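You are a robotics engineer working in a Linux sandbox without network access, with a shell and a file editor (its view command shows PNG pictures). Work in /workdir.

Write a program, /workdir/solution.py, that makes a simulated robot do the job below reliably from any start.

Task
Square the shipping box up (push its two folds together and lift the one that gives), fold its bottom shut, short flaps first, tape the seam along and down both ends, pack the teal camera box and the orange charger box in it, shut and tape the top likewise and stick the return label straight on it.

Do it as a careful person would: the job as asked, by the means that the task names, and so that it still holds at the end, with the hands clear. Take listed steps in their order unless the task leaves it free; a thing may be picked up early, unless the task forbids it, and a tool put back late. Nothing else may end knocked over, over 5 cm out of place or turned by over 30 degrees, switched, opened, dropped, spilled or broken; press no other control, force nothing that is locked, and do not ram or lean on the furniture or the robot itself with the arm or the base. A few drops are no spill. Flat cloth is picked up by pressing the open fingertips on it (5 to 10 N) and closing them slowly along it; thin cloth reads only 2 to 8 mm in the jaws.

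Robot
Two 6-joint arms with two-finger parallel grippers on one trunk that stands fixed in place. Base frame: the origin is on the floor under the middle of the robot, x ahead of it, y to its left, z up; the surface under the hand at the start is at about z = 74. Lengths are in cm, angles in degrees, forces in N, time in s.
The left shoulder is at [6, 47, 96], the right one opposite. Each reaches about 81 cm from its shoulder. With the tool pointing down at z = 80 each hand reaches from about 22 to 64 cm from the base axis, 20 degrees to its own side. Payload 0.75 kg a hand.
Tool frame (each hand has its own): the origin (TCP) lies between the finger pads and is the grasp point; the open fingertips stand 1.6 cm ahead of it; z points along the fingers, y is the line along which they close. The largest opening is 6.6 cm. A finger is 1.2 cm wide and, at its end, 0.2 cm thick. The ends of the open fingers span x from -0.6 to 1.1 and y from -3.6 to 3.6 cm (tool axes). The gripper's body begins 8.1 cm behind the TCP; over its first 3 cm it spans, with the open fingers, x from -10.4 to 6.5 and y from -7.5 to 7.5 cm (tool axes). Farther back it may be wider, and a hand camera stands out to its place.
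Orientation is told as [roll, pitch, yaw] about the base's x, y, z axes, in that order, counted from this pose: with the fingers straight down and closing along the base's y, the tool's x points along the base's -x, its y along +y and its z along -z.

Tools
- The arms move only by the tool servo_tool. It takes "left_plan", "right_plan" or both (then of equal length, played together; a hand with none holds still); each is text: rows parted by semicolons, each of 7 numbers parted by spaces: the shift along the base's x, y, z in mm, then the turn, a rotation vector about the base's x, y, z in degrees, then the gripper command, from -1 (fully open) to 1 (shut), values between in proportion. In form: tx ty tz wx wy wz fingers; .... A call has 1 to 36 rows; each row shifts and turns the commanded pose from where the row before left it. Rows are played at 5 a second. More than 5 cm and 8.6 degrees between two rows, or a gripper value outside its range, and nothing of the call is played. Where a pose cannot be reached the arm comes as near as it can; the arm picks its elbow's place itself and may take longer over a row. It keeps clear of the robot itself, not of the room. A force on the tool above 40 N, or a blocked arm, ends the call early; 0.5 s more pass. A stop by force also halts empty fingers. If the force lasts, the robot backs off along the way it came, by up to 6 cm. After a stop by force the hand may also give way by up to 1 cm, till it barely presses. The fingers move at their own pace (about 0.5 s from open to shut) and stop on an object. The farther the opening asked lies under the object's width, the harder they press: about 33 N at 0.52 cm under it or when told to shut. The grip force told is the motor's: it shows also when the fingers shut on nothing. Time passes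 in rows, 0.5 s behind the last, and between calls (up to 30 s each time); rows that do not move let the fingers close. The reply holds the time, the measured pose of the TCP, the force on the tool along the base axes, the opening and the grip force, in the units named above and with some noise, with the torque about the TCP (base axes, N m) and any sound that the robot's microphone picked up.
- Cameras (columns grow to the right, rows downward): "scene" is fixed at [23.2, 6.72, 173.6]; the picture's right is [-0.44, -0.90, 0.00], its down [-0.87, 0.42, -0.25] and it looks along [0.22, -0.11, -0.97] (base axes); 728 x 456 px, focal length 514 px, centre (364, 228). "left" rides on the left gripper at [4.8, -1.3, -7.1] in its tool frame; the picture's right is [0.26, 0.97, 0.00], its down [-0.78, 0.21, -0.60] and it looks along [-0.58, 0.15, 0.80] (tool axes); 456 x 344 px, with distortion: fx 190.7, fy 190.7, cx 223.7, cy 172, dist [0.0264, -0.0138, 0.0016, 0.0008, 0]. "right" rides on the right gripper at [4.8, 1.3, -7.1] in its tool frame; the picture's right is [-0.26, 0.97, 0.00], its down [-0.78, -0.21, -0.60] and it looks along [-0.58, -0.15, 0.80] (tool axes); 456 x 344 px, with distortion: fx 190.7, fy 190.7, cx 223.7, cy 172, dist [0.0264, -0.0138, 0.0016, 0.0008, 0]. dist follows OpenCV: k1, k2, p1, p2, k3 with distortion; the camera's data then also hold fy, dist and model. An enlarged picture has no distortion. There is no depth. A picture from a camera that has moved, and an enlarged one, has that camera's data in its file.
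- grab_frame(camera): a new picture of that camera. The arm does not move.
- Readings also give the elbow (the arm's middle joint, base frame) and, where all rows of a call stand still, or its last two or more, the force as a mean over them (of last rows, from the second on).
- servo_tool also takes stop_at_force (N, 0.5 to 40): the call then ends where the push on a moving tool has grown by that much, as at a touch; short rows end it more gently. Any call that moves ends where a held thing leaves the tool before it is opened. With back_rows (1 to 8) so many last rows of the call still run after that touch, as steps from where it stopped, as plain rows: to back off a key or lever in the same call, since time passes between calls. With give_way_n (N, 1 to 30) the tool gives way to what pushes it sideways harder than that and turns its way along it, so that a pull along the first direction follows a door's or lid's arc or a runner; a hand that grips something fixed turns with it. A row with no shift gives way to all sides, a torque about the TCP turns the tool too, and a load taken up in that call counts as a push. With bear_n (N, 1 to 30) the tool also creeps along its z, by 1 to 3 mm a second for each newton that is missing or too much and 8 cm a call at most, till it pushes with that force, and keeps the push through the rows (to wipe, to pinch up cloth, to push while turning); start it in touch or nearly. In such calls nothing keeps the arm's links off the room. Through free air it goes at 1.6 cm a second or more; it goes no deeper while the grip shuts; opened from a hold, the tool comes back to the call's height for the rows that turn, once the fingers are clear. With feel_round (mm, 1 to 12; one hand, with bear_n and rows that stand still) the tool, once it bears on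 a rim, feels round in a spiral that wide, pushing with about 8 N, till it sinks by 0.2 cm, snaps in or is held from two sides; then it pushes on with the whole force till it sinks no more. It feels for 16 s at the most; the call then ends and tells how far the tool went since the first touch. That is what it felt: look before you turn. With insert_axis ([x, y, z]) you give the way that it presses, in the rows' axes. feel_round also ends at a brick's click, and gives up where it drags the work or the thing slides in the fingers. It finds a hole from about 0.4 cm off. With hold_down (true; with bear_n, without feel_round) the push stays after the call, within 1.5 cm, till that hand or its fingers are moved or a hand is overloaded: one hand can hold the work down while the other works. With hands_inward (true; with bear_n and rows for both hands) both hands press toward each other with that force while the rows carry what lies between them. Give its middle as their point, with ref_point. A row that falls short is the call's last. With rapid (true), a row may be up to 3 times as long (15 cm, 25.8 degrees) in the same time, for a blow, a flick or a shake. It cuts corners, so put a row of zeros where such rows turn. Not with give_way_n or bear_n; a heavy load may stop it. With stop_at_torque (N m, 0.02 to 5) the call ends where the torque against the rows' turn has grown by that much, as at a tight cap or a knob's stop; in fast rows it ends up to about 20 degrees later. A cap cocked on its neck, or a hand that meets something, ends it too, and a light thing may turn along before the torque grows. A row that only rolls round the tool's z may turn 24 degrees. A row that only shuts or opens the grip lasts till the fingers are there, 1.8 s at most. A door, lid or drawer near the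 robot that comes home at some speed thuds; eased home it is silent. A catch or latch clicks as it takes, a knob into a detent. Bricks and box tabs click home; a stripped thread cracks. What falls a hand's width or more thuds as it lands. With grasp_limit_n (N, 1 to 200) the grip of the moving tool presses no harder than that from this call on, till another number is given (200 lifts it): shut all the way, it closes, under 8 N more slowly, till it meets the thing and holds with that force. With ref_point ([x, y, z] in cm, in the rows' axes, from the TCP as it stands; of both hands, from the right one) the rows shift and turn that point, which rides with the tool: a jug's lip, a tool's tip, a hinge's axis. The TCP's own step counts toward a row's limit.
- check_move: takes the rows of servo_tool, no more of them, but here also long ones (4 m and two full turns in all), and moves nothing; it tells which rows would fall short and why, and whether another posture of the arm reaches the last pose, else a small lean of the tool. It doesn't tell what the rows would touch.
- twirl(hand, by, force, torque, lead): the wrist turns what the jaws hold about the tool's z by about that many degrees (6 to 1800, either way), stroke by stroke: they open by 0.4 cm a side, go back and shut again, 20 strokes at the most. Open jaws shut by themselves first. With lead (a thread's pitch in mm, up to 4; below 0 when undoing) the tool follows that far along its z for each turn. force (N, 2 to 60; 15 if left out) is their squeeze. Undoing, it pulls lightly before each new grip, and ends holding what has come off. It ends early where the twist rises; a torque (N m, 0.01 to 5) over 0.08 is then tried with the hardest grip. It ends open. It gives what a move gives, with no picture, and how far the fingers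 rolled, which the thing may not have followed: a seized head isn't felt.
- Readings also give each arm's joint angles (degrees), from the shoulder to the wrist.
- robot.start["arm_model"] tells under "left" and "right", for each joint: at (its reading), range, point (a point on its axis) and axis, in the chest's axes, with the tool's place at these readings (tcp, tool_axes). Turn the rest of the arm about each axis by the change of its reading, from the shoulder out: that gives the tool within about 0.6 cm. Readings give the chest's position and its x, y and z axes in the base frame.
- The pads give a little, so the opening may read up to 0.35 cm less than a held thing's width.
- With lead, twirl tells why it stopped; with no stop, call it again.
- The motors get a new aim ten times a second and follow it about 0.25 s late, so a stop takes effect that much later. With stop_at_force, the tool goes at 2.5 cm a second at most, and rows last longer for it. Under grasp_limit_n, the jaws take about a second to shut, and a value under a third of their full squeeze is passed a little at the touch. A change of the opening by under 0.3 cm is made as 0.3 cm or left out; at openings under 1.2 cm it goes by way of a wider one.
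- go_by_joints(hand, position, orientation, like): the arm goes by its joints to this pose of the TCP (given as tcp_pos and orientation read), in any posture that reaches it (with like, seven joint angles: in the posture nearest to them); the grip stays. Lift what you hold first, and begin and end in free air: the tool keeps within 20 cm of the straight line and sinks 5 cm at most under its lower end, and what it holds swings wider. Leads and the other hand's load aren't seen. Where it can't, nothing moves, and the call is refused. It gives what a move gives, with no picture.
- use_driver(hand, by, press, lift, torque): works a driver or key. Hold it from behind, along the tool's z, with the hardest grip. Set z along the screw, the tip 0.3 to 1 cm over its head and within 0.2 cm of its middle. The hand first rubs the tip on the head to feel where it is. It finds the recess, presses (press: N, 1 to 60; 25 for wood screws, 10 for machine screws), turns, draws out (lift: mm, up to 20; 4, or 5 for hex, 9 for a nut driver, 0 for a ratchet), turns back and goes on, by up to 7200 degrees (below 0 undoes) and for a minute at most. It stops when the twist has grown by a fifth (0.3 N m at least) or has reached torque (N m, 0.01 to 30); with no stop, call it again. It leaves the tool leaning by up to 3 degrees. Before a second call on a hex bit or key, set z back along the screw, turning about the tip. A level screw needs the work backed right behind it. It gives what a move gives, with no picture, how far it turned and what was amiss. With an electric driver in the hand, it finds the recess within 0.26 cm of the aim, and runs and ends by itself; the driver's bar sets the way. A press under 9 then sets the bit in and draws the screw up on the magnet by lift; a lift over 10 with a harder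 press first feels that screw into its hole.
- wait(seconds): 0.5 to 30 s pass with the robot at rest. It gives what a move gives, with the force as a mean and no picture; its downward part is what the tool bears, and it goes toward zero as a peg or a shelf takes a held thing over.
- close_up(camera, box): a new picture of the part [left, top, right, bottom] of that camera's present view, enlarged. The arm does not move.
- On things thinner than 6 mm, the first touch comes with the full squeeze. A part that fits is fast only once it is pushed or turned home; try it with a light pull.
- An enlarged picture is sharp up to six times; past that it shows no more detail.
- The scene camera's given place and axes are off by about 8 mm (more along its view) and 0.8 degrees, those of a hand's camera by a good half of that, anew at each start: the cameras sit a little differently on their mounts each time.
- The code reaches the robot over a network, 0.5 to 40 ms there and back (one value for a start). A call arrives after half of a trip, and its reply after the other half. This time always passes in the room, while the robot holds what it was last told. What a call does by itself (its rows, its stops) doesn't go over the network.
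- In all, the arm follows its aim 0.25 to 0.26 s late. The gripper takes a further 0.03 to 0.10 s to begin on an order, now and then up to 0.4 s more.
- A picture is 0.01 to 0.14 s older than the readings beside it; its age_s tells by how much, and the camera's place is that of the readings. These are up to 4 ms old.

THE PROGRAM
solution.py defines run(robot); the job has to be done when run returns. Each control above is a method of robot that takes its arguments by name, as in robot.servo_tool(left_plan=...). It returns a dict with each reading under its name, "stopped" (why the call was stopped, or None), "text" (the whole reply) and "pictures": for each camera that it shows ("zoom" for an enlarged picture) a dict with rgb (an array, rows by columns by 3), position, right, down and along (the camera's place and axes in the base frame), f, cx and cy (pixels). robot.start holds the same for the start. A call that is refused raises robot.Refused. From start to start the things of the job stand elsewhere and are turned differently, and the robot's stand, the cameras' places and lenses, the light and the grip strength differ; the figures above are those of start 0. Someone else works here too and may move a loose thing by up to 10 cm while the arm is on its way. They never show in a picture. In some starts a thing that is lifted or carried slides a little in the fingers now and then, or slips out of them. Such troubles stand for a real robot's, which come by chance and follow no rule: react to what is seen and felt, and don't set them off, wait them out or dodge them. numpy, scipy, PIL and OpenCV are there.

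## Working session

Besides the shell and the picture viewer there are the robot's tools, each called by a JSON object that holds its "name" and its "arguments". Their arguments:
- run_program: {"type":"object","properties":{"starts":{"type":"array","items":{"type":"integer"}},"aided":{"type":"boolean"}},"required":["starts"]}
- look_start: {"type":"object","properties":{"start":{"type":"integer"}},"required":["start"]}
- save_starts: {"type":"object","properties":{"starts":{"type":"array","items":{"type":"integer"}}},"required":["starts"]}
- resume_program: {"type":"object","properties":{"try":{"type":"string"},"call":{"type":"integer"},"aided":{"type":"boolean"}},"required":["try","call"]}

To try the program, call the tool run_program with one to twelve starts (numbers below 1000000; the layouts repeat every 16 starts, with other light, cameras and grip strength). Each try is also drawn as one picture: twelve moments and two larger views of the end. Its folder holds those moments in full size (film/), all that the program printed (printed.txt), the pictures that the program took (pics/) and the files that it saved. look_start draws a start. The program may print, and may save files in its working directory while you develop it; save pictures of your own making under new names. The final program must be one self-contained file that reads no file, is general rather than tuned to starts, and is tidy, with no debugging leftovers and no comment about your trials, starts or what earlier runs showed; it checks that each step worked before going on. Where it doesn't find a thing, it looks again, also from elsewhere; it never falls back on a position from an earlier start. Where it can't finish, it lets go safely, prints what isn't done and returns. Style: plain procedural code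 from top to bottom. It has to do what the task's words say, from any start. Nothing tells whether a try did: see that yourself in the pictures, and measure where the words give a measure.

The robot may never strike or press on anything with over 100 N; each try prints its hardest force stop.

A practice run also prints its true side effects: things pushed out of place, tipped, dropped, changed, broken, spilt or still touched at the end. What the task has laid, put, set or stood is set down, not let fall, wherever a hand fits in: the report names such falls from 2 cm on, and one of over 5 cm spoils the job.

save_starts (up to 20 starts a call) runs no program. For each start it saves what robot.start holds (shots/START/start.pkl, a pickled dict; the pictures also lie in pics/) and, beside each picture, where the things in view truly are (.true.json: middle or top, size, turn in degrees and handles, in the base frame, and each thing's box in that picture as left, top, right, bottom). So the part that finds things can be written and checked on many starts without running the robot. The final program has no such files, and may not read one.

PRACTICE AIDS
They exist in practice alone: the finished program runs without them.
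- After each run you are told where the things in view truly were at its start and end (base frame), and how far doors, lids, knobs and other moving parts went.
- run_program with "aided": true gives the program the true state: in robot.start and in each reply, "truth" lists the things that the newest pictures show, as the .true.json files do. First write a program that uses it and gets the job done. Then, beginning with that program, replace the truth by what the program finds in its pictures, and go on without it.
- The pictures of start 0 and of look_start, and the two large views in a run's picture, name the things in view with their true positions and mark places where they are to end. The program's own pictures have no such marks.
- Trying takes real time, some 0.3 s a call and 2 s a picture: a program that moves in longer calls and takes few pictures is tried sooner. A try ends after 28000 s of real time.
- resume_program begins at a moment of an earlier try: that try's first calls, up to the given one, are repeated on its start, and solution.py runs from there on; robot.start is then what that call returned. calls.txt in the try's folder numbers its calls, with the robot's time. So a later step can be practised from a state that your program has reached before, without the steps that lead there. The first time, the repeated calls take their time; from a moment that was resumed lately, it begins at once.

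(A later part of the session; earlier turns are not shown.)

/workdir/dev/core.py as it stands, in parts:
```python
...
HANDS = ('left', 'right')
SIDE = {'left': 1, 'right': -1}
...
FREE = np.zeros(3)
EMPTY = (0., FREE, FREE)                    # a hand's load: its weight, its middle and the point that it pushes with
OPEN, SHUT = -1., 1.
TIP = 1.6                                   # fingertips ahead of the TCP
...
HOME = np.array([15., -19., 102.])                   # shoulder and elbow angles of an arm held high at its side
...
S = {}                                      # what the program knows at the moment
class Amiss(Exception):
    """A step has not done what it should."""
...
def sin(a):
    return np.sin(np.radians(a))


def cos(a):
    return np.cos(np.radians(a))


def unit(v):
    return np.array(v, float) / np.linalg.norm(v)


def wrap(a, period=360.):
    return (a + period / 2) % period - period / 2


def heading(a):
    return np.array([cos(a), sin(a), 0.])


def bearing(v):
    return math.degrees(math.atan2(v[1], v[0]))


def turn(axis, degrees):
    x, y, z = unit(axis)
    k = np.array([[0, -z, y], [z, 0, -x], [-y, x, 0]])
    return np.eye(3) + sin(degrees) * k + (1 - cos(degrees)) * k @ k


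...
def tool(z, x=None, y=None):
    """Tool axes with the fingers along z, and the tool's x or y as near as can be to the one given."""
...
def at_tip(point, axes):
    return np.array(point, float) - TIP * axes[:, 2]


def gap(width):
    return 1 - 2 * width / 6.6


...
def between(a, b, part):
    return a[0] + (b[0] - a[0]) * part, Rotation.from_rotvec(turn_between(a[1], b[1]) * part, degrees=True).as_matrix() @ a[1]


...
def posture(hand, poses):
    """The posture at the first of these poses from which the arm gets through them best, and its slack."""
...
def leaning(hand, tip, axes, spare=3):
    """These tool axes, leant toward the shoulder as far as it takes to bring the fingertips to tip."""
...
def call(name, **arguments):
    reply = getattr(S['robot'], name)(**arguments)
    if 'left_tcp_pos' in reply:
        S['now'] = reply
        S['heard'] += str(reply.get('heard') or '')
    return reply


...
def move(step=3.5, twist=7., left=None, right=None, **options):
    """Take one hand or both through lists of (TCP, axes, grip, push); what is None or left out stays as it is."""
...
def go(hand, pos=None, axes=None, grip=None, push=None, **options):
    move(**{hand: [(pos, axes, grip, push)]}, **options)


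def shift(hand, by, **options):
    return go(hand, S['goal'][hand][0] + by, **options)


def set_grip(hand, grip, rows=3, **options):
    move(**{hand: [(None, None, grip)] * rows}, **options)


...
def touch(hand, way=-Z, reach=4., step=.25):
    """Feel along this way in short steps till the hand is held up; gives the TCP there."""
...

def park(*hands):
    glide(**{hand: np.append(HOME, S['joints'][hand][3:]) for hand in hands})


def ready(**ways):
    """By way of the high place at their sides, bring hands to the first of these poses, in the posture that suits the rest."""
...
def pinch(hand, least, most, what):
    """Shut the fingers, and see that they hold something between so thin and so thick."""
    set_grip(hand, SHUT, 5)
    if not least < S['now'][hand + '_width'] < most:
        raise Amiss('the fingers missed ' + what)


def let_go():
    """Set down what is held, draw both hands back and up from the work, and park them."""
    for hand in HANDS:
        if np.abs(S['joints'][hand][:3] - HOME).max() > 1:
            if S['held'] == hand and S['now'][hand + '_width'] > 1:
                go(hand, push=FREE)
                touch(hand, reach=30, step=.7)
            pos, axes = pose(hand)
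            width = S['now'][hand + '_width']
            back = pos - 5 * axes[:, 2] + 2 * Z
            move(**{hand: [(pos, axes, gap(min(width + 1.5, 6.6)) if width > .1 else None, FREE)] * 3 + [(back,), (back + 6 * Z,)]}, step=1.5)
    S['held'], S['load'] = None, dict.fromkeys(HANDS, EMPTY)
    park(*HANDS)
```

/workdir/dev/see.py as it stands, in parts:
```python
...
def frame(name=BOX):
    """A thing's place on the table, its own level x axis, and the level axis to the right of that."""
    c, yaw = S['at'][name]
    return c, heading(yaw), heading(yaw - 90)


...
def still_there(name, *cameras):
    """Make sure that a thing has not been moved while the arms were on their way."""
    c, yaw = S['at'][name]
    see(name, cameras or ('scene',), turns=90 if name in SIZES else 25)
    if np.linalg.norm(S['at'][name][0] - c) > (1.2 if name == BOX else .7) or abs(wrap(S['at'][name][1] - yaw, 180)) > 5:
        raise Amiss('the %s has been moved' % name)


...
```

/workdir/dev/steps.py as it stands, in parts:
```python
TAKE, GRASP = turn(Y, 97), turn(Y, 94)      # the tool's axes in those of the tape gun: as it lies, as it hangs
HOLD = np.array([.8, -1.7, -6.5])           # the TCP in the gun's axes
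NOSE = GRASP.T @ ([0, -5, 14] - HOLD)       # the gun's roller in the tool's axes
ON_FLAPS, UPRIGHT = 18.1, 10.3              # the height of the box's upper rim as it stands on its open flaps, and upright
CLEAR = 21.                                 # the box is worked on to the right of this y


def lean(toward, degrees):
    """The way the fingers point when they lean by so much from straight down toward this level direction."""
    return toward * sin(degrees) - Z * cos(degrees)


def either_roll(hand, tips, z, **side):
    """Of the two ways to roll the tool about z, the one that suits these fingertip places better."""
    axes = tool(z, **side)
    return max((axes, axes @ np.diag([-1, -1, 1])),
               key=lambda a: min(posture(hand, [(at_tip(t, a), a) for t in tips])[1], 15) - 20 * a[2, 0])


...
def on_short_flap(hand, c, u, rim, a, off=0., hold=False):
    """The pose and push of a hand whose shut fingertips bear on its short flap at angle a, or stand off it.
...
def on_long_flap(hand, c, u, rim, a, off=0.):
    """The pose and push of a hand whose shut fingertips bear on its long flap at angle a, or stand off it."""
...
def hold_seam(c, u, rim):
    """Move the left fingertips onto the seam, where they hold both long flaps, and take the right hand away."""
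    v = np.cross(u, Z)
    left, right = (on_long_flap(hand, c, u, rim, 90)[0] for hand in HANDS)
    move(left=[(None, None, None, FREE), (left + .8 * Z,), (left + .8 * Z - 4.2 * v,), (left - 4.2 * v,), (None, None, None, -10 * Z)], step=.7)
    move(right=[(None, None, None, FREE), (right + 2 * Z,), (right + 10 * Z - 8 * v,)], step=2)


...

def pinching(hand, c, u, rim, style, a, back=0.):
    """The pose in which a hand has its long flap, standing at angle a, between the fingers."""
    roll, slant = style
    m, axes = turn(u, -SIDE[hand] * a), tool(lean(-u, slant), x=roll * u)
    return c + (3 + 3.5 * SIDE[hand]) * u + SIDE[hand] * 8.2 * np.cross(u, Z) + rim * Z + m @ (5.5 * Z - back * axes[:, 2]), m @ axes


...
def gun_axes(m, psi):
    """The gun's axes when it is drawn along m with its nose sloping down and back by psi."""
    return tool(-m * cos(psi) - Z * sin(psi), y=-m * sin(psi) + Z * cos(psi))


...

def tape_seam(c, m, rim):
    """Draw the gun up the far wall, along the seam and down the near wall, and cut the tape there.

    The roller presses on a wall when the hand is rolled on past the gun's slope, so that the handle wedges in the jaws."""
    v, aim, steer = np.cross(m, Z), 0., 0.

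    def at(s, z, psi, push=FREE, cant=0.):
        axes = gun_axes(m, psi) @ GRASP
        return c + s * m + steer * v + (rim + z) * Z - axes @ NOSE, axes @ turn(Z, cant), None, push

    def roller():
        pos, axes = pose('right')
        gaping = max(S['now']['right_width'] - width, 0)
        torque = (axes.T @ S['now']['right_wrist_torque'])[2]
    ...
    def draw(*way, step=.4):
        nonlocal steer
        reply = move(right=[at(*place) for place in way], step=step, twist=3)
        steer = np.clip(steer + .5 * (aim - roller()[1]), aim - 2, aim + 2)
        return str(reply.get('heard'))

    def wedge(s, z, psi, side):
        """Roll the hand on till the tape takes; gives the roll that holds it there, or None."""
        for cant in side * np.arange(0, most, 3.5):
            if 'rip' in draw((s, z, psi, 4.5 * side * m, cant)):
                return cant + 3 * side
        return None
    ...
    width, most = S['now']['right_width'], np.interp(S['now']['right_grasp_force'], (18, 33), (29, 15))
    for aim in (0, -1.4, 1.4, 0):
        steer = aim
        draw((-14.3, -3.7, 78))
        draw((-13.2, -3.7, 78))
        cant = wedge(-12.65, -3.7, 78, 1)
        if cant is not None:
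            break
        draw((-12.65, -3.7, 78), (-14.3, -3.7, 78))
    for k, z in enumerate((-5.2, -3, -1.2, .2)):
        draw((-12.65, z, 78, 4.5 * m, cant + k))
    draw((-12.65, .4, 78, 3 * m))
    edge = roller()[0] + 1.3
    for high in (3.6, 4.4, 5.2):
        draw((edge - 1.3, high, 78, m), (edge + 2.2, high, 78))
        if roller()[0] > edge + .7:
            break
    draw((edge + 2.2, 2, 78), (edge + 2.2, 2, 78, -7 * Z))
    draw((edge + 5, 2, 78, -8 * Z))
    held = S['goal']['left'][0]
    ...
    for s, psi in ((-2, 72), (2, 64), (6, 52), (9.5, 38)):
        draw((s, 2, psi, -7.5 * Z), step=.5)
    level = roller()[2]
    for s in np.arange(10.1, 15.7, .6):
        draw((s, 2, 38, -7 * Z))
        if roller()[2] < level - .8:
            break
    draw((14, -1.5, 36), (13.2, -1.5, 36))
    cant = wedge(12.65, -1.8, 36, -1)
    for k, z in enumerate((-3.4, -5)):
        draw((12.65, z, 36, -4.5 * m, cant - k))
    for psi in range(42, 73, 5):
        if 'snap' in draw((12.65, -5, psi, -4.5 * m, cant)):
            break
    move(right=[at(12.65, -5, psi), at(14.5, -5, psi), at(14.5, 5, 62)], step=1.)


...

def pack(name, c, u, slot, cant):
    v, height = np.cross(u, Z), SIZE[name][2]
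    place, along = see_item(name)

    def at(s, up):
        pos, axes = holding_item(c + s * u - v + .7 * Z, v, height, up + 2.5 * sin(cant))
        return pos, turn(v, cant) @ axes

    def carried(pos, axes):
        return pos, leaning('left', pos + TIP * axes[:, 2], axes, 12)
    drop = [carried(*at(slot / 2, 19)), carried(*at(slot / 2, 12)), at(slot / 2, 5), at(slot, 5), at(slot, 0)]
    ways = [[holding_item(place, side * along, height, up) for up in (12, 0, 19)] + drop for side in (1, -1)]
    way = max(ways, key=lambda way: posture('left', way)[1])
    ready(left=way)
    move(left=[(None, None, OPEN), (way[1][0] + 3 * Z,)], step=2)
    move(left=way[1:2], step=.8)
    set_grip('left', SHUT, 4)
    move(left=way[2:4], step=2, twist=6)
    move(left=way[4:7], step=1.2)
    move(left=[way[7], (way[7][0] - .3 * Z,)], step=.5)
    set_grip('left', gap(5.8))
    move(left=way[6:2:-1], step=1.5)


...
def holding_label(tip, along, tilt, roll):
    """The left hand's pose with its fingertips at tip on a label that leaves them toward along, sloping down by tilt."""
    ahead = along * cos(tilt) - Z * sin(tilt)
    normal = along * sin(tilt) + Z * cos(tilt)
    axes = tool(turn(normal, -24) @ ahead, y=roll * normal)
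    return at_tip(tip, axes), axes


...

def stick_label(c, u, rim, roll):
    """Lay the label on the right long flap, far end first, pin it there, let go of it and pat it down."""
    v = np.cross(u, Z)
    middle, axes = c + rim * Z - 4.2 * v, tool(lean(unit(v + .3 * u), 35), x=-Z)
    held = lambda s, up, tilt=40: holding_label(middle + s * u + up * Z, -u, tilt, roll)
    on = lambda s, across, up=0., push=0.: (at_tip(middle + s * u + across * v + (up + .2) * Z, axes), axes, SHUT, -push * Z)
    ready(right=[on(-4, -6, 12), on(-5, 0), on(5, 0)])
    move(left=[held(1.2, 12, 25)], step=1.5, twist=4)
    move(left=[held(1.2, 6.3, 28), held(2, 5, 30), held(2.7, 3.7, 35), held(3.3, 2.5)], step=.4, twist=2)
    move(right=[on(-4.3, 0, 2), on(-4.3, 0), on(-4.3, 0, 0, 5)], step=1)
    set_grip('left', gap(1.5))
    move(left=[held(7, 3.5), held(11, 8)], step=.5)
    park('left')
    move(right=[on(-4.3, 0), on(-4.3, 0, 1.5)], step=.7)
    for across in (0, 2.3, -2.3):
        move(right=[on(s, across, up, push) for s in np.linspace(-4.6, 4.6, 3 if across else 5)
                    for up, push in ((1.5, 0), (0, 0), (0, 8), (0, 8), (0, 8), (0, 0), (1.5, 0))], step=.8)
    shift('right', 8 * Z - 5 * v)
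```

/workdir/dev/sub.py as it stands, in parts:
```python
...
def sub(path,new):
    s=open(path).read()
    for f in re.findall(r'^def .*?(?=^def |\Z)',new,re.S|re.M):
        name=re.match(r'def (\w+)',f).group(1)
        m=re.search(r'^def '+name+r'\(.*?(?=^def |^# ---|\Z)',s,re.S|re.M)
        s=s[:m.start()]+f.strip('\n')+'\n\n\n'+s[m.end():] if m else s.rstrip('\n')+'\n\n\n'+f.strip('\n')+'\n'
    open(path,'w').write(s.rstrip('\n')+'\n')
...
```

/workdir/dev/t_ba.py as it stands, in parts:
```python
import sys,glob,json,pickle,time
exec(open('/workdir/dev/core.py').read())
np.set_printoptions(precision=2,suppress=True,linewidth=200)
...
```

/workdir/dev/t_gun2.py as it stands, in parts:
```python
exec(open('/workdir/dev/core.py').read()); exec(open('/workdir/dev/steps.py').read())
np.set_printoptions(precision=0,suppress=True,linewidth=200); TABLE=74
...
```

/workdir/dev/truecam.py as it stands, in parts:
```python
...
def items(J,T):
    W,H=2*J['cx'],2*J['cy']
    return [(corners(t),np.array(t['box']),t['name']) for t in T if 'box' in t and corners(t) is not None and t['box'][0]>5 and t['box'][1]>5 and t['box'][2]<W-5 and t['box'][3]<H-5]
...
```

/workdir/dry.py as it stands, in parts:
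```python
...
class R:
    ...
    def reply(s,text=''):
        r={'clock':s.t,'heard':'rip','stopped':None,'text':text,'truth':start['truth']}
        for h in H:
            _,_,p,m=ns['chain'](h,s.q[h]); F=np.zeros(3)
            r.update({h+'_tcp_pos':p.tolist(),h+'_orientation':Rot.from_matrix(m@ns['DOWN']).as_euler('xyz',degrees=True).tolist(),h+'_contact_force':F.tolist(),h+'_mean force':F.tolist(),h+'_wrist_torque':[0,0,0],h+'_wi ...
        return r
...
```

View /workdir/start0/pics/000_scene.png

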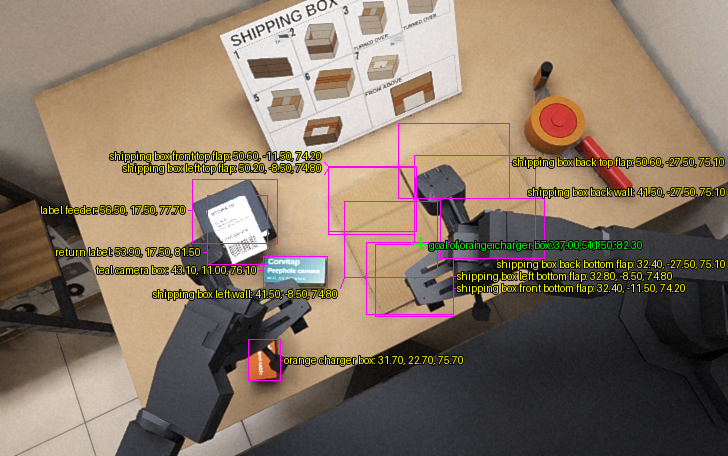

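```bash
cd /workdir; cat dev/sub.py; python3 dev/sub.py steps <<'E'
def drag_flat(to, yaw):
    """Press on the flat box with both hands and slide it to its place; the left hand stays on it.

    Where that hand doesn't reach the middle of the upper wall, it makes do with a nearer spot; tells whether it did reach."""
    c, u, v = frame()
    spin = turn(Z, wrap(yaw - bearing(u)))

    def pressing(hand, spot, toward, slant):
        axes = either_roll(hand, [c + spot, to + spin @ spot], lean(toward, slant), y=np.cross(toward, Z))
        return [(at_tip(place + m @ spot + up * Z, m @ axes), m @ axes)
                for place, m, up in ((c, np.eye(3), 10), (c, np.eye(3), 1.2), (to, spin, 1.2))]
    inward = unit((to - S['shoulder']['left']) * [1, 1, 0])
    choices = [pressing('left', spot, toward, 40) for spot, toward in ((-u, -u), (-u, inward), (7 * u - 2 * v, inward), (9 * u - 9 * v, inward))]
    ways = dict(left=max(choices, key=lambda way: min(posture('left', way)[1], 5)), right=pressing('right', -20 * u, u, 15))
    ready(**ways)
    still_there(BOX)
    move(**{hand: [(way[1][0] + 4 * Z, None, OPEN), (way[1][0] + 1.2 * Z,)] for hand, way in ways.items()}, step=2)
    heights = {hand: touch(hand)[2] for hand in HANDS}
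    move(**{hand: [(None, None, None, -8 * Z), (np.append(way[2][0][:2], heights[hand]), way[2][1])] for hand, way in ways.items()},
         step=1.2, twist=3)
    S['at'][BOX] = to, yaw
    go('right', push=FREE)
    move(right=[(S['goal']['right'][0] + 10 * Z,)], left=[(None, None, None, -20 * Z)])
    return ways['left'] is choices[0]


def bend_back_flap():
    """Wedge a finger under the upper long flap on the robot's side and bend it back till it stands up by itself."""
    c, u, v = frame()
    edge, hinge = c - 16 * u - 13.1 * v, c - 16 * u - 5.1 * v + .9 * Z
    axes = tool(lean(v, np.interp(edge[0], (28, 31.5), (38, 50))), x=-u)
    lower = axes[:, 1] * np.sign(-axes[2, 1])
    at = lambda point: at_tip(point, axes) - 3.3 * lower
    ready(right=[(at(edge - 8 * u + 15 * Z), axes), (at(edge), axes), (at(edge + 12 * v + 6 * Z), axes)])
    move(right=[(at(edge - 1.2 * v + 6 * Z), None, OPEN), (at(edge - 1.2 * v + 1.2 * Z),)], step=2)
    down = touch('right')
    off = Z * (down - at(edge))[2]
    move(right=[(down + .7 * Z,), (down + .2 * Z,), (down + .2 * Z + 2.3 * v,)], step=.4)
    move(right=[(down + .9 * Z + 2.3 * v,), (down + Z + 3.7 * v,)], step=.3)
    arc = lambda a: at(hinge + 6 * (Z * sin(a) - v * cos(a))) + off
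    move(right=[(arc(a),) for a in range(10, 161, 10)], step=1.1)
    call('wait', seconds=3)
    move(right=[(arc(a),) for a in (140, 120, 100, 80)] + [(arc(60) - 3 * v,)], step=2)
    S['box']['flaps'] = (0, 0, -88, 0)


def crack_walls():
    """Pin the lower flap and lift the upper wall by its flap, so that the stiff new creases give."""
    c, u, v = frame()
    pin, hold = c - 8.3 * u - 8.3 * v, c - 7 * u - 5.4 * v + 6.8 * Z
    axes = tool(lean(unit(v + .3 * u), np.interp(pin[0], (31, 34), (35, 42))), x=-u)
    way = [(at_tip(pin - 3 * v + 5 * Z, axes), axes, SHUT), (at_tip(pin + 1.6 * Z, axes), axes)]
    if parked('right'):
        ready(right=[(way[0][0] + 8 * Z, axes), *way])
    move(right=[(None, None, SHUT), *way], step=2)
    touch('right')
    go('right', push=-20 * Z)
    go('left', push=FREE)
    shift('left', 10 * Z + 6 * u)
    axes = either_roll('left', [hold], lean(-u, 45), y=v)
    move(left=[(hold - 7 * axes[:, 2], axes, gap(5)), (hold,)], step=2)
    pinch('left', *CARD, 'the flap')
    lifted = lambda a: (hold + 16 * (u * (1 - cos(a)) + Z * sin(a)),)
    move(left=[lifted(a) for a in (5, 10, 20, 30, 45)], step=1.2)
    pinch('left', *CARD, 'the flap')
    go('right', push=FREE)
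    move(right=[(S['goal']['right'][0] + Z,), (S['goal']['right'][0] - 4 * v + 5 * Z,)], step=2)
    move(left=[lifted(a) for a in (30, 20, 12)], step=1.5)
    set_grip('left', OPEN)
    move(left=[(S['goal']['left'][0] - 9 * S['goal']['left'][1][:, 2],)], right=[(S['goal']['right'][0] + 12 * Z - 8 * u,)])
    S['box']['wall'] = 10


def push_folds():
    """Push the box's two folds together, the right one rising on a slanted finger, on past square so that it stays."""
    c, u, v = frame()
    fold, knee, first = c + 11.2 * u, c - 11 * u + .35 * Z, max(S['box']['wall'] - 5, 6)
    slid = lambda a: -6 * u * (cos(first) - cos(min(a, 90)))
    stop = either_roll('left', [fold, fold + slid(90)], lean(-u, 38), x=v)

    def nest(a, side):
        tilt = 27 if a <= 90 else math.degrees(math.asin(.42 * sin(a)))
        axes = tool(lean(u, tilt), x=side * v)
        along = u * cos(a) - Z * sin(a)
        corner = knee + slid(a) - 16 * along - .45 * (u * sin(a) + Z * cos(a))
        tip = corner + 2.5 * (axes[:, 2] if a < 90 - tilt else along)
        tip[2] = max(tip[2], S['table'] + .3)
        return at_tip(tip, axes) + 3.3 * (u * cos(tilt) + Z * sin(tilt)), axes
    side = max((1, -1), key=lambda side: posture('right', [nest(a, side) for a in range(5, 130, 20)])[1])
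    start, axes = nest(first, side)
    start = start - 3 * u
    ready(right=[(start + 12 * Z, axes)] + [nest(a, side) for a in range(5, 130, 20)],
          left=[(at_tip(fold + 4 * u + 16 * Z, stop), stop), (at_tip(fold, stop), stop)])
    still_there(BOX)
    move(left=[(at_tip(fold + 1.5 * u + 8 * Z, stop), stop, SHUT), (at_tip(fold + 1.5 * u + 1.2 * Z, stop),)],
         right=[(start + 5 * Z, None, OPEN), (start + .5 * Z,)], step=2)
    down = touch('left') + TIP * stop[:, 2] + .2 * Z - 2.2 * u
    stopping = lambda a: (at_tip(down + slid(a), turn(v, -max(a - 60, 0) / 4) @ stop), turn(v, -max(a - 60, 0) / 4) @ stop)
    shove = lambda a: min(a / 9, 7) * u
    angles = [first] + [a for a in (12, 20, 30, 40, 50, 60, 70, 80, 90, 98, 106) if a > first]
    move(right=[(*nest(a, side), None, shove(a)) for a in angles], left=[(*stopping(a), None, -shove(a)) for a in angles], step=1.2)
    S['at'][BOX], S['box']['wall'] = (c + slid(90), bearing(u)), 90
    move(right=[(None, None, None, 3 * u - 8 * Z)], left=[(None, None, None, FREE)])
    move(left=[(S['goal']['left'][0] + 5 * u + 6 * Z,), (S['goal']['left'][0] + 18 * u + 14 * Z,)])
    move(right=[(*nest(a, side), None, 2 * u - 4 * Z) for a in (115, 127)], step=1.2)
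    call('wait', seconds=25)
    move(right=[(*nest(a, side), None, FREE) for a in range(120, 60, -10)], step=1.5)
    shift('right', 8 * Z - 4 * u)


def stand_up(to, yaw):
    """Pinch the right short flap of the lying box and roll the box onto its far end."""
    c, u, v = frame()
    spin, wall = wrap(yaw - bearing(u)), S['box']['wall']
    axes = turn(v, wall - 90).T @ tool(lean(v, 68), x=-Z)
    hold, heel = c - 10.8 * u - 10.2 * v + 11 * (Z * sin(wall) - u * cos(wall)), c + 13.1 * v - 8 * u * cos(wall)

    def rolled(a, up=0.):
        m = turn(Z, spin * a / 90) @ turn(u, a)
        return heel + (to - 8 * heading(yaw - 90) - heel) * a / 90 + up * Z + m @ (hold - heel), m @ axes
    way = [rolled(a, 1.) for a in range(0, 91, 10)]
    ready(right=[(hold - 7 * axes[:, 2] + 6 * Z - 12 * u, axes), (hold - 6 * axes[:, 2], axes), *way])
    still_there(BOX)
    move(right=[(hold - 6 * axes[:, 2], None, OPEN), (hold,)], step=2)
    pinch('right', *CARD, 'the short flap')
    move(right=way, step=1.5, twist=4)
    S['at'][BOX], S['box']['rim'] = (to, yaw), ON_FLAPS
    move(right=[rolled(90, -.2)], step=.4)
    set_grip('right', gap(4))
    go('right', S['goal']['right'][0] + 6 * Z, tool(lean(heading(yaw), 10), x=-X))


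def fold_short_flaps(hold):
    """Push both short flaps in at once, so far down into the box that they spring back to about level.

    With hold, the near flap meets what is packed before that, and the left hand stays on it."""
    (c, u, _), rim, flaps = frame(), S['box']['rim'], S['box']['flaps']
    first = dict(zip(HANDS, np.clip(flaps[1::2], 0, 90)))
    at = lambda hand, a, off=0.: on_short_flap(hand, c, u, rim, max(a, first[hand]), off, hold and hand == 'left')
    angles = range(0, 151, 10)
    ready(**{hand: [(at(hand, 0, 4)[0] + 3 * Z, at(hand, 0, 7)[1])] + [at(hand, a) for a in angles] for hand in HANDS})
    still_there(BOX)
    move(**{hand: [(*at(hand, 0, 4)[:2], SHUT), at(hand, 0, 1)] for hand in HANDS}, step=1.5)
    for part in (angles[:4], angles[4:10], angles[10:]):
        move(**{hand: [at(hand, a) for a in part] for hand in HANDS}, step=.7)
    S['box']['flaps'] = (flaps[0], 96, flaps[2], 96)
    call('wait', seconds=20)
    move(**{hand: [at(hand, a, .1) for a in (140, 120, 100, 90)] + [at(hand, 90, 6), at(hand, 80, 10)]
            for hand in HANDS[hold:]}, step=1.5)
    if hold:
        go('left', push=-11 * Z)


def hold_seam():
    """Move the left fingertips onto the seam, where they hold both long flaps, and take the right hand away."""
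    c, u, v = frame()
    left, right = (on_long_flap(hand, c, u, S['box']['rim'], 90)[0] for hand in HANDS)
    move(left=[(None, None, None, FREE), (left + .8 * Z,), (left + .8 * Z - 4.2 * v,), (left - 4.2 * v,), (None, None, None, -12 * Z)], step=.7)
    move(right=[(None, None, None, FREE), (right + 2 * Z,), (right + 10 * Z - 8 * v,)], step=2)
    S['box']['flaps'] = (90, 90, 90, 90)


def push_long_flap(hand, rest):
    """Push a long flap down from where it rests, and stay on it."""
    c, u, v = frame()
    at = lambda a, off=0.: on_long_flap(hand, c, u, S['box']['rim'], a, off)
    way = [at(a) for a in (*np.arange(rest, 85, 10), 90)]
    ready(**{hand: [(at(rest, 5)[0] + 5 * Z + 3 * SIDE[hand] * v, way[0][1]), *way]})
    move(**{hand: [(*at(rest, 4)[:2], SHUT), at(rest, 1)]}, step=1.5)
    for part in filter(None, (way[:4], way[4:])):
        move(**{hand: part}, step=.5)


def shut_bottom(to, yaw):
    """Crease and fold the long flaps of the light, empty box one after the other, while the other hand holds it."""
    angles = long_flaps()
    most = dict(left=max(angles['left'], -5), right=max(angles['right'], 38))
    at = pinch_long_flaps(most, to, yaw)
    for hand in HANDS[::-1]:
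        rest = .55 * most[hand] + .45 * angles[hand]
        move(**{hand: [at(hand, a) for a in np.linspace(angles[hand], most[hand], 7)]}, step=.6, twist=4)
        move(**{hand: [at(hand, rest), *[(None, None, gap(4.5))] * 3, at(hand, rest, 7)]}, step=1.5, twist=5)
        push_long_flap(hand, rest)
    hold_seam()


def shut_top():
    """Fold the short flaps in, and the right long flap onto the one that the left hand holds; then the left long flap."""
    angles = long_flaps()
    fold_short_flaps(True)
    push_long_flap('right', angles['right'])
    pos, axes = S['goal']['left']
    move(left=[(None, None, None, FREE), (pos - 5 * axes[:, 2] + Z,), (pos - 12 * axes[:, 2] + 4 * Z,)], step=1.)
    push_long_flap('left', angles['left'])
    hold_seam()


def carry(to, yaw):
    """Pinch the right short flap of the empty, open box and stand the box elsewhere."""
    c, u, v = frame()
    spin, hold = wrap(yaw - bearing(u)), -11.2 * u - 2 * v + (S['box']['rim'] + 4.5) * Z

    def carried(axes, part, up=0.):
        m = turn(Z, spin * part)
        return c + (to - c) * part + m @ hold + up * Z, m @ axes
    axes = max((tool(lean(v, 22), y=side * u) for side in (1, -1)),
               key=lambda axes: posture('right', [carried(axes, part) for part in (0, .3, .6, 1)])[1])
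    way = [carried(axes, part, 1.2) for part in np.linspace(0, 1, 7)]
    ready(right=[(c + hold - 8 * axes[:, 2], axes), *way])
    still_there(BOX)
    move(right=[(None, None, OPEN), carried(axes, 0)], step=2)
    pinch('right', *CARD, 'the short flap')
    move(right=way, step=1.2, twist=4)
    S['at'][BOX] = to, yaw
    move(right=[carried(axes, 1, -.2)], step=.4)
    set_grip('right', gap(4))
    shift('right', -8 * S['goal']['right'][1][:, 2])


def spread_long_flaps(to, yaw, most=None):
    """Slide the box to its place by its long flaps; with most, bend them outward so far, so that a hand fits in between."""
    angles = long_flaps()
    far = {hand: min(a, most or a) for hand, a in angles.items()}
    rest = {hand: .55 * far[hand] + .45 * a for hand, a in angles.items()}
    at = pinch_long_flaps(far, to, yaw)
    move(**{hand: [at(hand, a) for a in (*np.linspace(angles[hand], far[hand], 5), *np.linspace(far[hand], rest[hand], 3))]
            for hand in HANDS}, step=.6, twist=4)
    S['box']['flaps'] = (rest['right'], S['box']['flaps'][1], rest['left'], S['box']['flaps'][3])
    move(**{hand: [(None, None, gap(4.5))] * 3 + [at(hand, rest[hand], 7)] for hand in HANDS}, step=2)


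def pinch_long_flaps(then, to, yaw):
    """Pinch both long flaps and slide the box to its place, ready to bend them to these angles.

    Gives a function for a hand's pose there, with its flap at some angle."""
    (c, u, _), rim, angles = frame(), S['box']['rim'], long_flaps()
    styles, ways, spin = {}, {}, wrap(yaw - bearing(u))
    for hand, first in angles.items():
        choices = {style: [pinching(hand, c, u, rim, style, first, 7)]
                   + [pinching(hand, c + (to - c) * part, turn(Z, spin * part) @ u, rim + up, style, first)
                      for part, up in ((0, 0), (0, .5), (.5, .5), (1, .5), (1, 0))]
                   + [pinching(hand, to, heading(yaw), rim, style, a) for a in np.linspace(first, then[hand], 5)]
                   for style in ((1, 28), (-1, 28), (1, 12), (-1, 12))}
        styles[hand] = max(choices, key=lambda style: posture(hand, choices[style])[1])
        ways[hand] = choices[styles[hand]]
    ready(**ways)
    still_there(BOX)
    move(**{hand: [(None, None, OPEN), way[1]] for hand, way in ways.items()}, step=2)
    move(**{hand: [(None, None, SHUT)] * 4 for hand in HANDS})
    for hand in HANDS:
        pinch(hand, *CARD, 'a long flap')
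    move(**{hand: way[2:6] for hand, way in ways.items()}, step=.7, twist=3)
    S['at'][BOX] = to, yaw
    return lambda hand, a, back=0.: pinching(hand, to, heading(yaw), rim, styles[hand], a, back)


def take_gun():
    """Grip the lying gun by its handle and raise it over its nose till it hangs; gives the way that the hand went."""
    (g, a, _), m = frame(GUN), frame()[1]
    g, lying = g + 2.9 * Z, tool(a, y=np.cross(Z, a))
    nose = np.array([[x, -5 + 1.3 * sin(k), 14 + 1.3 * cos(k)] for x in (2.9, -2.5) for k in range(0, 360, 30)])
    foot = g + lying @ [0, -5, 14]

    def raised(part):
        _, axes = between((g, lying), (g, gun_axes(m, 75)), part)
        pos = foot - 12 * part * X + max(-42 - foot[1], 0) * part ** 2 * Y + axes @ (HOLD - [0, -5, 14])
        pos[2] = S['table'] - ((nose - HOLD) @ axes[2]).min() + .2 * part
        return pos, axes @ TAKE
    way = [raised(k / 10) for k in range(11)]
    start, axes = way[0]
    ready(right=[(start + 12 * Z, axes), *way])
    still_there(GUN, 'scene', 'right')
    move(right=[(start - 5 * axes[:, 2], None, OPEN), (start,)], step=1.5)
    pinch('right', 2.3, 3.5, 'the tape gun')
    S['held'] = 'right'
    for part in (way[:3], way[3:6], way[6:]):
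        move(right=part, step=1.2, twist=4)
    S['load']['right'] = (5.5, GRASP.T @ -HOLD, NOSE)
    shift('right', 12 * Z, step=1.5)
    return way


def return_gun(way):
    """Lay the gun down the way that it was raised."""
    pos, axes = way[-1]
    move(right=[(S['goal']['right'][0] - 16 * Y,), (pos + 8 * Z, axes), (pos + 1.5 * Z,)], step=2, twist=5)
    S['load']['right'] = EMPTY
    move(right=way[::-1], step=1.2, twist=4)
    set_grip('right', OPEN)
    S['held'] = None
    shift('right', 12 * Z)


def turn_over(to):
    """Hold the box between both hands by its long walls and roll it half round, its open end swinging toward the robot."""
    c, u, v = frame()
    corners = np.array([side * 11.2 * u + z * Z for side in (1, -1) for z in (-11.5, 6.8)])

    def holding(hand, a, out=0., up=0.):
        m, tilt = turn(v, a), np.interp(a, (0, 180), (13, -13))
        axes = tool(m @ (-SIDE[hand] * v * cos(tilt) - Z * sin(tilt)), x=m @ Z)
        return at_tip(c + (to - c) * a / 180 + (up - (corners @ m[2]).min()) * Z + SIDE[hand] * (8.2 + out) * v, axes), axes
    ways = {hand: [holding(hand, a, 0, .8) for a in range(0, 181, 10)] for hand in HANDS}
    ready(**{hand: [holding(hand, 0, 5, 8), *way] for hand, way in ways.items()})
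    still_there(BOX)
    move(**{hand: [(*holding(hand, 0, 4), OPEN), holding(hand, 0, 1)] for hand in HANDS}, step=2)
    move(**{hand: [holding(hand, 0), (None, None, None, -10 * SIDE[hand] * v)] for hand in HANDS}, step=.4)
    for part in (slice(0, 5), slice(5, 10), slice(10, 15), slice(15, 19)):
        move(**{hand: way[part] for hand, way in ways.items()}, step=1.2, twist=5)
    S['at'][BOX], S['box'] = (to, bearing(u)), dict(rim=UPRIGHT, wall=90, flaps=FLAT)
    move(**{hand: [holding(hand, 180, 0, -.7)] for hand in HANDS}, step=.4)
    move(**{hand: [(None, None, None, FREE), holding(hand, 180, 1.5), holding(hand, 180, 5, 3), holding(hand, 180, 7, 14)] for hand in HANDS}, step=1.2)


def holding_item(name, place, along, tilt, up=0.):
    """The left hand's pose on a small box that stands at this place, with the hand's camera toward along."""
    pos, axes = place + (S['size'][name][2] - .3 + up) * Z, tool(lean(-along, tilt), x=along)
    return pos, leaning('left', pos + TIP * axes[:, 2], axes, 12 if up > 8 else 3)


def pack(name, slot, cant):
    """Set a small box down crosswise in the shipping box, so far along from its middle, the hand canted away from the wall."""
    c, u, v = frame()

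    def drop(tilt):
        way = [holding_item(name, c + s * u - v + .7 * Z, v, tilt, up + 2.5 * sin(cant))
               for s, up in ((slot / 2, 19), (slot / 2, 12), (slot / 2, 5), (slot, 5), (slot, 0))]
        return [(pos, turn(v, cant) @ axes) for pos, axes in way]
    move_item(name, (14,), 19, drop)
    S['at'][name] = c + slot * u - v + .7 * Z, bearing(v)


def take_label():
    """Pinch the label where it overhangs the feeder and peel it off; gives the hand's roll."""
    (g, along, _), (c, u, v) = frame(LABEL), frame()
    tab = g + 7.5 * Z - 4.1 * along
    ways = {roll: [holding_label(tab - back * along + up * Z, along, 25, roll) for back, up in ((7, 8), (4, 0), (0, 0), (1, 4.5), (2, 10), (6, 16))]
            + [holding_label(c + 2 * u - 4 * v + up * Z, -u, tilt, roll) for up, tilt in ((23, 25), (13, 40))] for roll in (1, -1)}
    roll = max(ways, key=lambda roll: posture('left', ways[roll])[1])
    way = ways[roll]
    ready(left=way)
    move(left=[(*way[1], gap(3.5))], step=2)
    still_there(LABEL, 'scene', 'left')
    move(left=[way[2]], step=.6)
    set_grip('left', SHUT, 4)
    move(left=way[3:6], step=.7)
    return roll
E
python3 - <<'E'
import re
p='/workdir/dev/steps.py'; s=open(p).read()
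s=s.replace('''CLEAR = 21.                                 # the box is worked on to the right of this y
''','''CARD = (.1, .6)                             # what a pinched flap reads in the jaws
''')
s=re.sub(r'def slide_box\(.*?\n\n\n','',s,flags=re.S)
s=s.replace('''def pinching(hand''','''def long_flaps():
    return dict(left=S['box']['flaps'][2], right=S['box']['flaps'][0])


def pinching(hand''')
s=s.replace('''def pack(name''','''def move_item(name, tilts, lift, drop):
    """Take a small box by its long sides, lift it so high, and set it down by the way that drop gives for the hand's tilt."""
    place, along, _ = frame(name)
    ways = [[holding_item(name, place, side * along, tilt, up) for up in (9, 0, lift)] + drop(tilt) for tilt in tilts for side in (1, -1)]
    way = max(ways, key=lambda way: min(posture('left', way)[1], 15) + 60 * min(abs(way[1][1][2, 1]), .5) * -1)
    ready(left=way)
    move(left=[(way[1][0] + 4.5 * Z, way[1][1], OPEN)], step=2)
    still_there(name, 'scene', 'left')
    move(left=way[1:2], step=.8)
    pinch('left', S['size'][name][1] - .6, S['size'][name][1] + .3, 'the ' + name)
    S['held'] = 'left'
    move(left=[(way[1][0] + 3 * Z,), *way[2:4]], step=2, twist=6)
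    move(left=way[4:-1], step=1.2)
    move(left=[way[-1], (way[-1][0] - .3 * Z,)], step=.5)
    set_grip('left', gap(S['size'][name][1] + .8))
    S['held'] = None
    move(left=way[-2:2:-1], step=1.5)


def set_aside(name, to, yaw):
    move_item(name, (14, 24, 34), 10, lambda tilt: [holding_item(name, to, heading(yaw), tilt, up) for up in (10, 3, 0)])
    S['at'][name] = to, yaw


def pack(name''')
s=s.replace("+ 60 * min(abs(way[1][1][2, 1]), .5) * -1)","- 60 * abs(way[1][1][2, 1]))")
s=s.replace('''def tape_seam(c, m, rim):''','''def tape_seam():''')
s=s.replace('''    v, aim, steer = np.cross(m, Z), 0., 0.
''','''    (c, m, v), rim, aim, steer = frame(), S['box']['rim'] + .2, 0., 0.
''')
s=s.replace('''        reply = move(right=[at(*place) for place in way], step=step, twist=3)
''','''        S['heard'] = ''
        move(right=[at(*place) for place in way], step=step, twist=3)
''').replace("        return str(reply.get('heard'))\n","        return S['heard']\n")
s=s.replace('''        draw((-12.65, -3.7, 78), (-14.3, -3.7, 78))
''','''        draw((-12.65, -3.7, 78), (-14.3, -3.7, 78))
    else:
        raise Amiss('the tape does not take')
''')
s=s.replace("    cant = wedge(12.65, -1.8, 36, -1)\n","    cant = wedge(12.65, -1.8, 36, -1) or -most\n")
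s=s.replace('''def stick_label(c, u, rim, roll):''','''def stick_label(roll):''').replace('''    v = np.cross(u, Z)
    middle, axes = c + rim * Z - 4.2 * v''','''    c, u, v = frame()
    middle, axes = c + (UPRIGHT + .2) * Z - 4.2 * v''')
open(p,'w').write(s)
p='/workdir/dev/core.py'; s=open(p).read()
s=s.replace('''def park(*hands):''','''def parked(hand):
    return np.abs(S['joints'][hand][:3] - HOME).max() < 2


def park(*hands):''').replace("        if np.abs(S['joints'][hand][:3] - HOME).max() > 1:","        if not parked(hand):")
s=s.replace("    return go(hand, S['goal'][hand][0] + by, **options)","    go(hand, S['goal'][hand][0] + by, **options)")
s=s.replace("    set_grip(hand, SHUT, 5)\n","    if S['grip'][hand] != SHUT:\n        set_grip(hand, SHUT, 5)\n")
open(p,'w').write(s)
E
grep -n "^def " dev/steps.py | tr '\n' ' '
```

```text
import re,sys
def sub(path,new):
    s=open(path).read()
    for f in re.findall(r'^def .*?(?=^def |\Z)',new,re.S|re.M):
        name=re.match(r'def (\w+)',f).group(1)
        m=re.search(r'^def '+name+r'\(.*?(?=^def |^# ---|\Z)',s,re.S|re.M)
        s=s[:m.start()]+f.strip('\n')+'\n\n\n'+s[m.end():] if m else s.rstrip('\n')+'\n\n\n'+f.strip('\n')+'\n'
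    open(path,'w').write(s.rstrip('\n')+'\n')
sub('/workdir/dev/'+sys.argv[1]+'.py',sys.stdin.read())
8:def lean(toward, degrees): 13:def either_roll(hand, tips, z, **side): 20:def drag_flat(to, yaw): 46:def bend_back_flap(): 66:def crack_walls(): 93:def push_folds(): 130:def stand_up(to, yaw): 152:def on_short_flap(hand, c, u, rim, a, off=0., hold=False): 171:def fold_short_flaps(hold): 192:def on_long_flap(hand, c, u, rim, a, off=0.): 202:def push_long_flap(hand, rest): 213:def hold_seam(): 222:def shut_bottom(to, yaw): 235:def shut_top(): 246:def carry(to, yaw): 268:def spread_long_flaps(to, yaw, most=None): 280:def long_flaps(): 284:def pinching(hand, c, u, rim, style, a, back=0.): 291:def pinch_long_flaps(then, to, yaw): 316:def gun_axes(m, psi): 321:def take_gun(): 347:def tape_seam(): 418:def return_gun(way): 429:def turn_over(to): 450:def holding_item(name, place, along, tilt, up=0.): 456:def move_item(name, tilts, lift, drop): 475:def set_aside(name, to, yaw): 480:def pack(name, slot, cant): 492:def holding_label(tip, along, tilt, roll): 500:def take_label(): 517:def stick_label(roll): 
```

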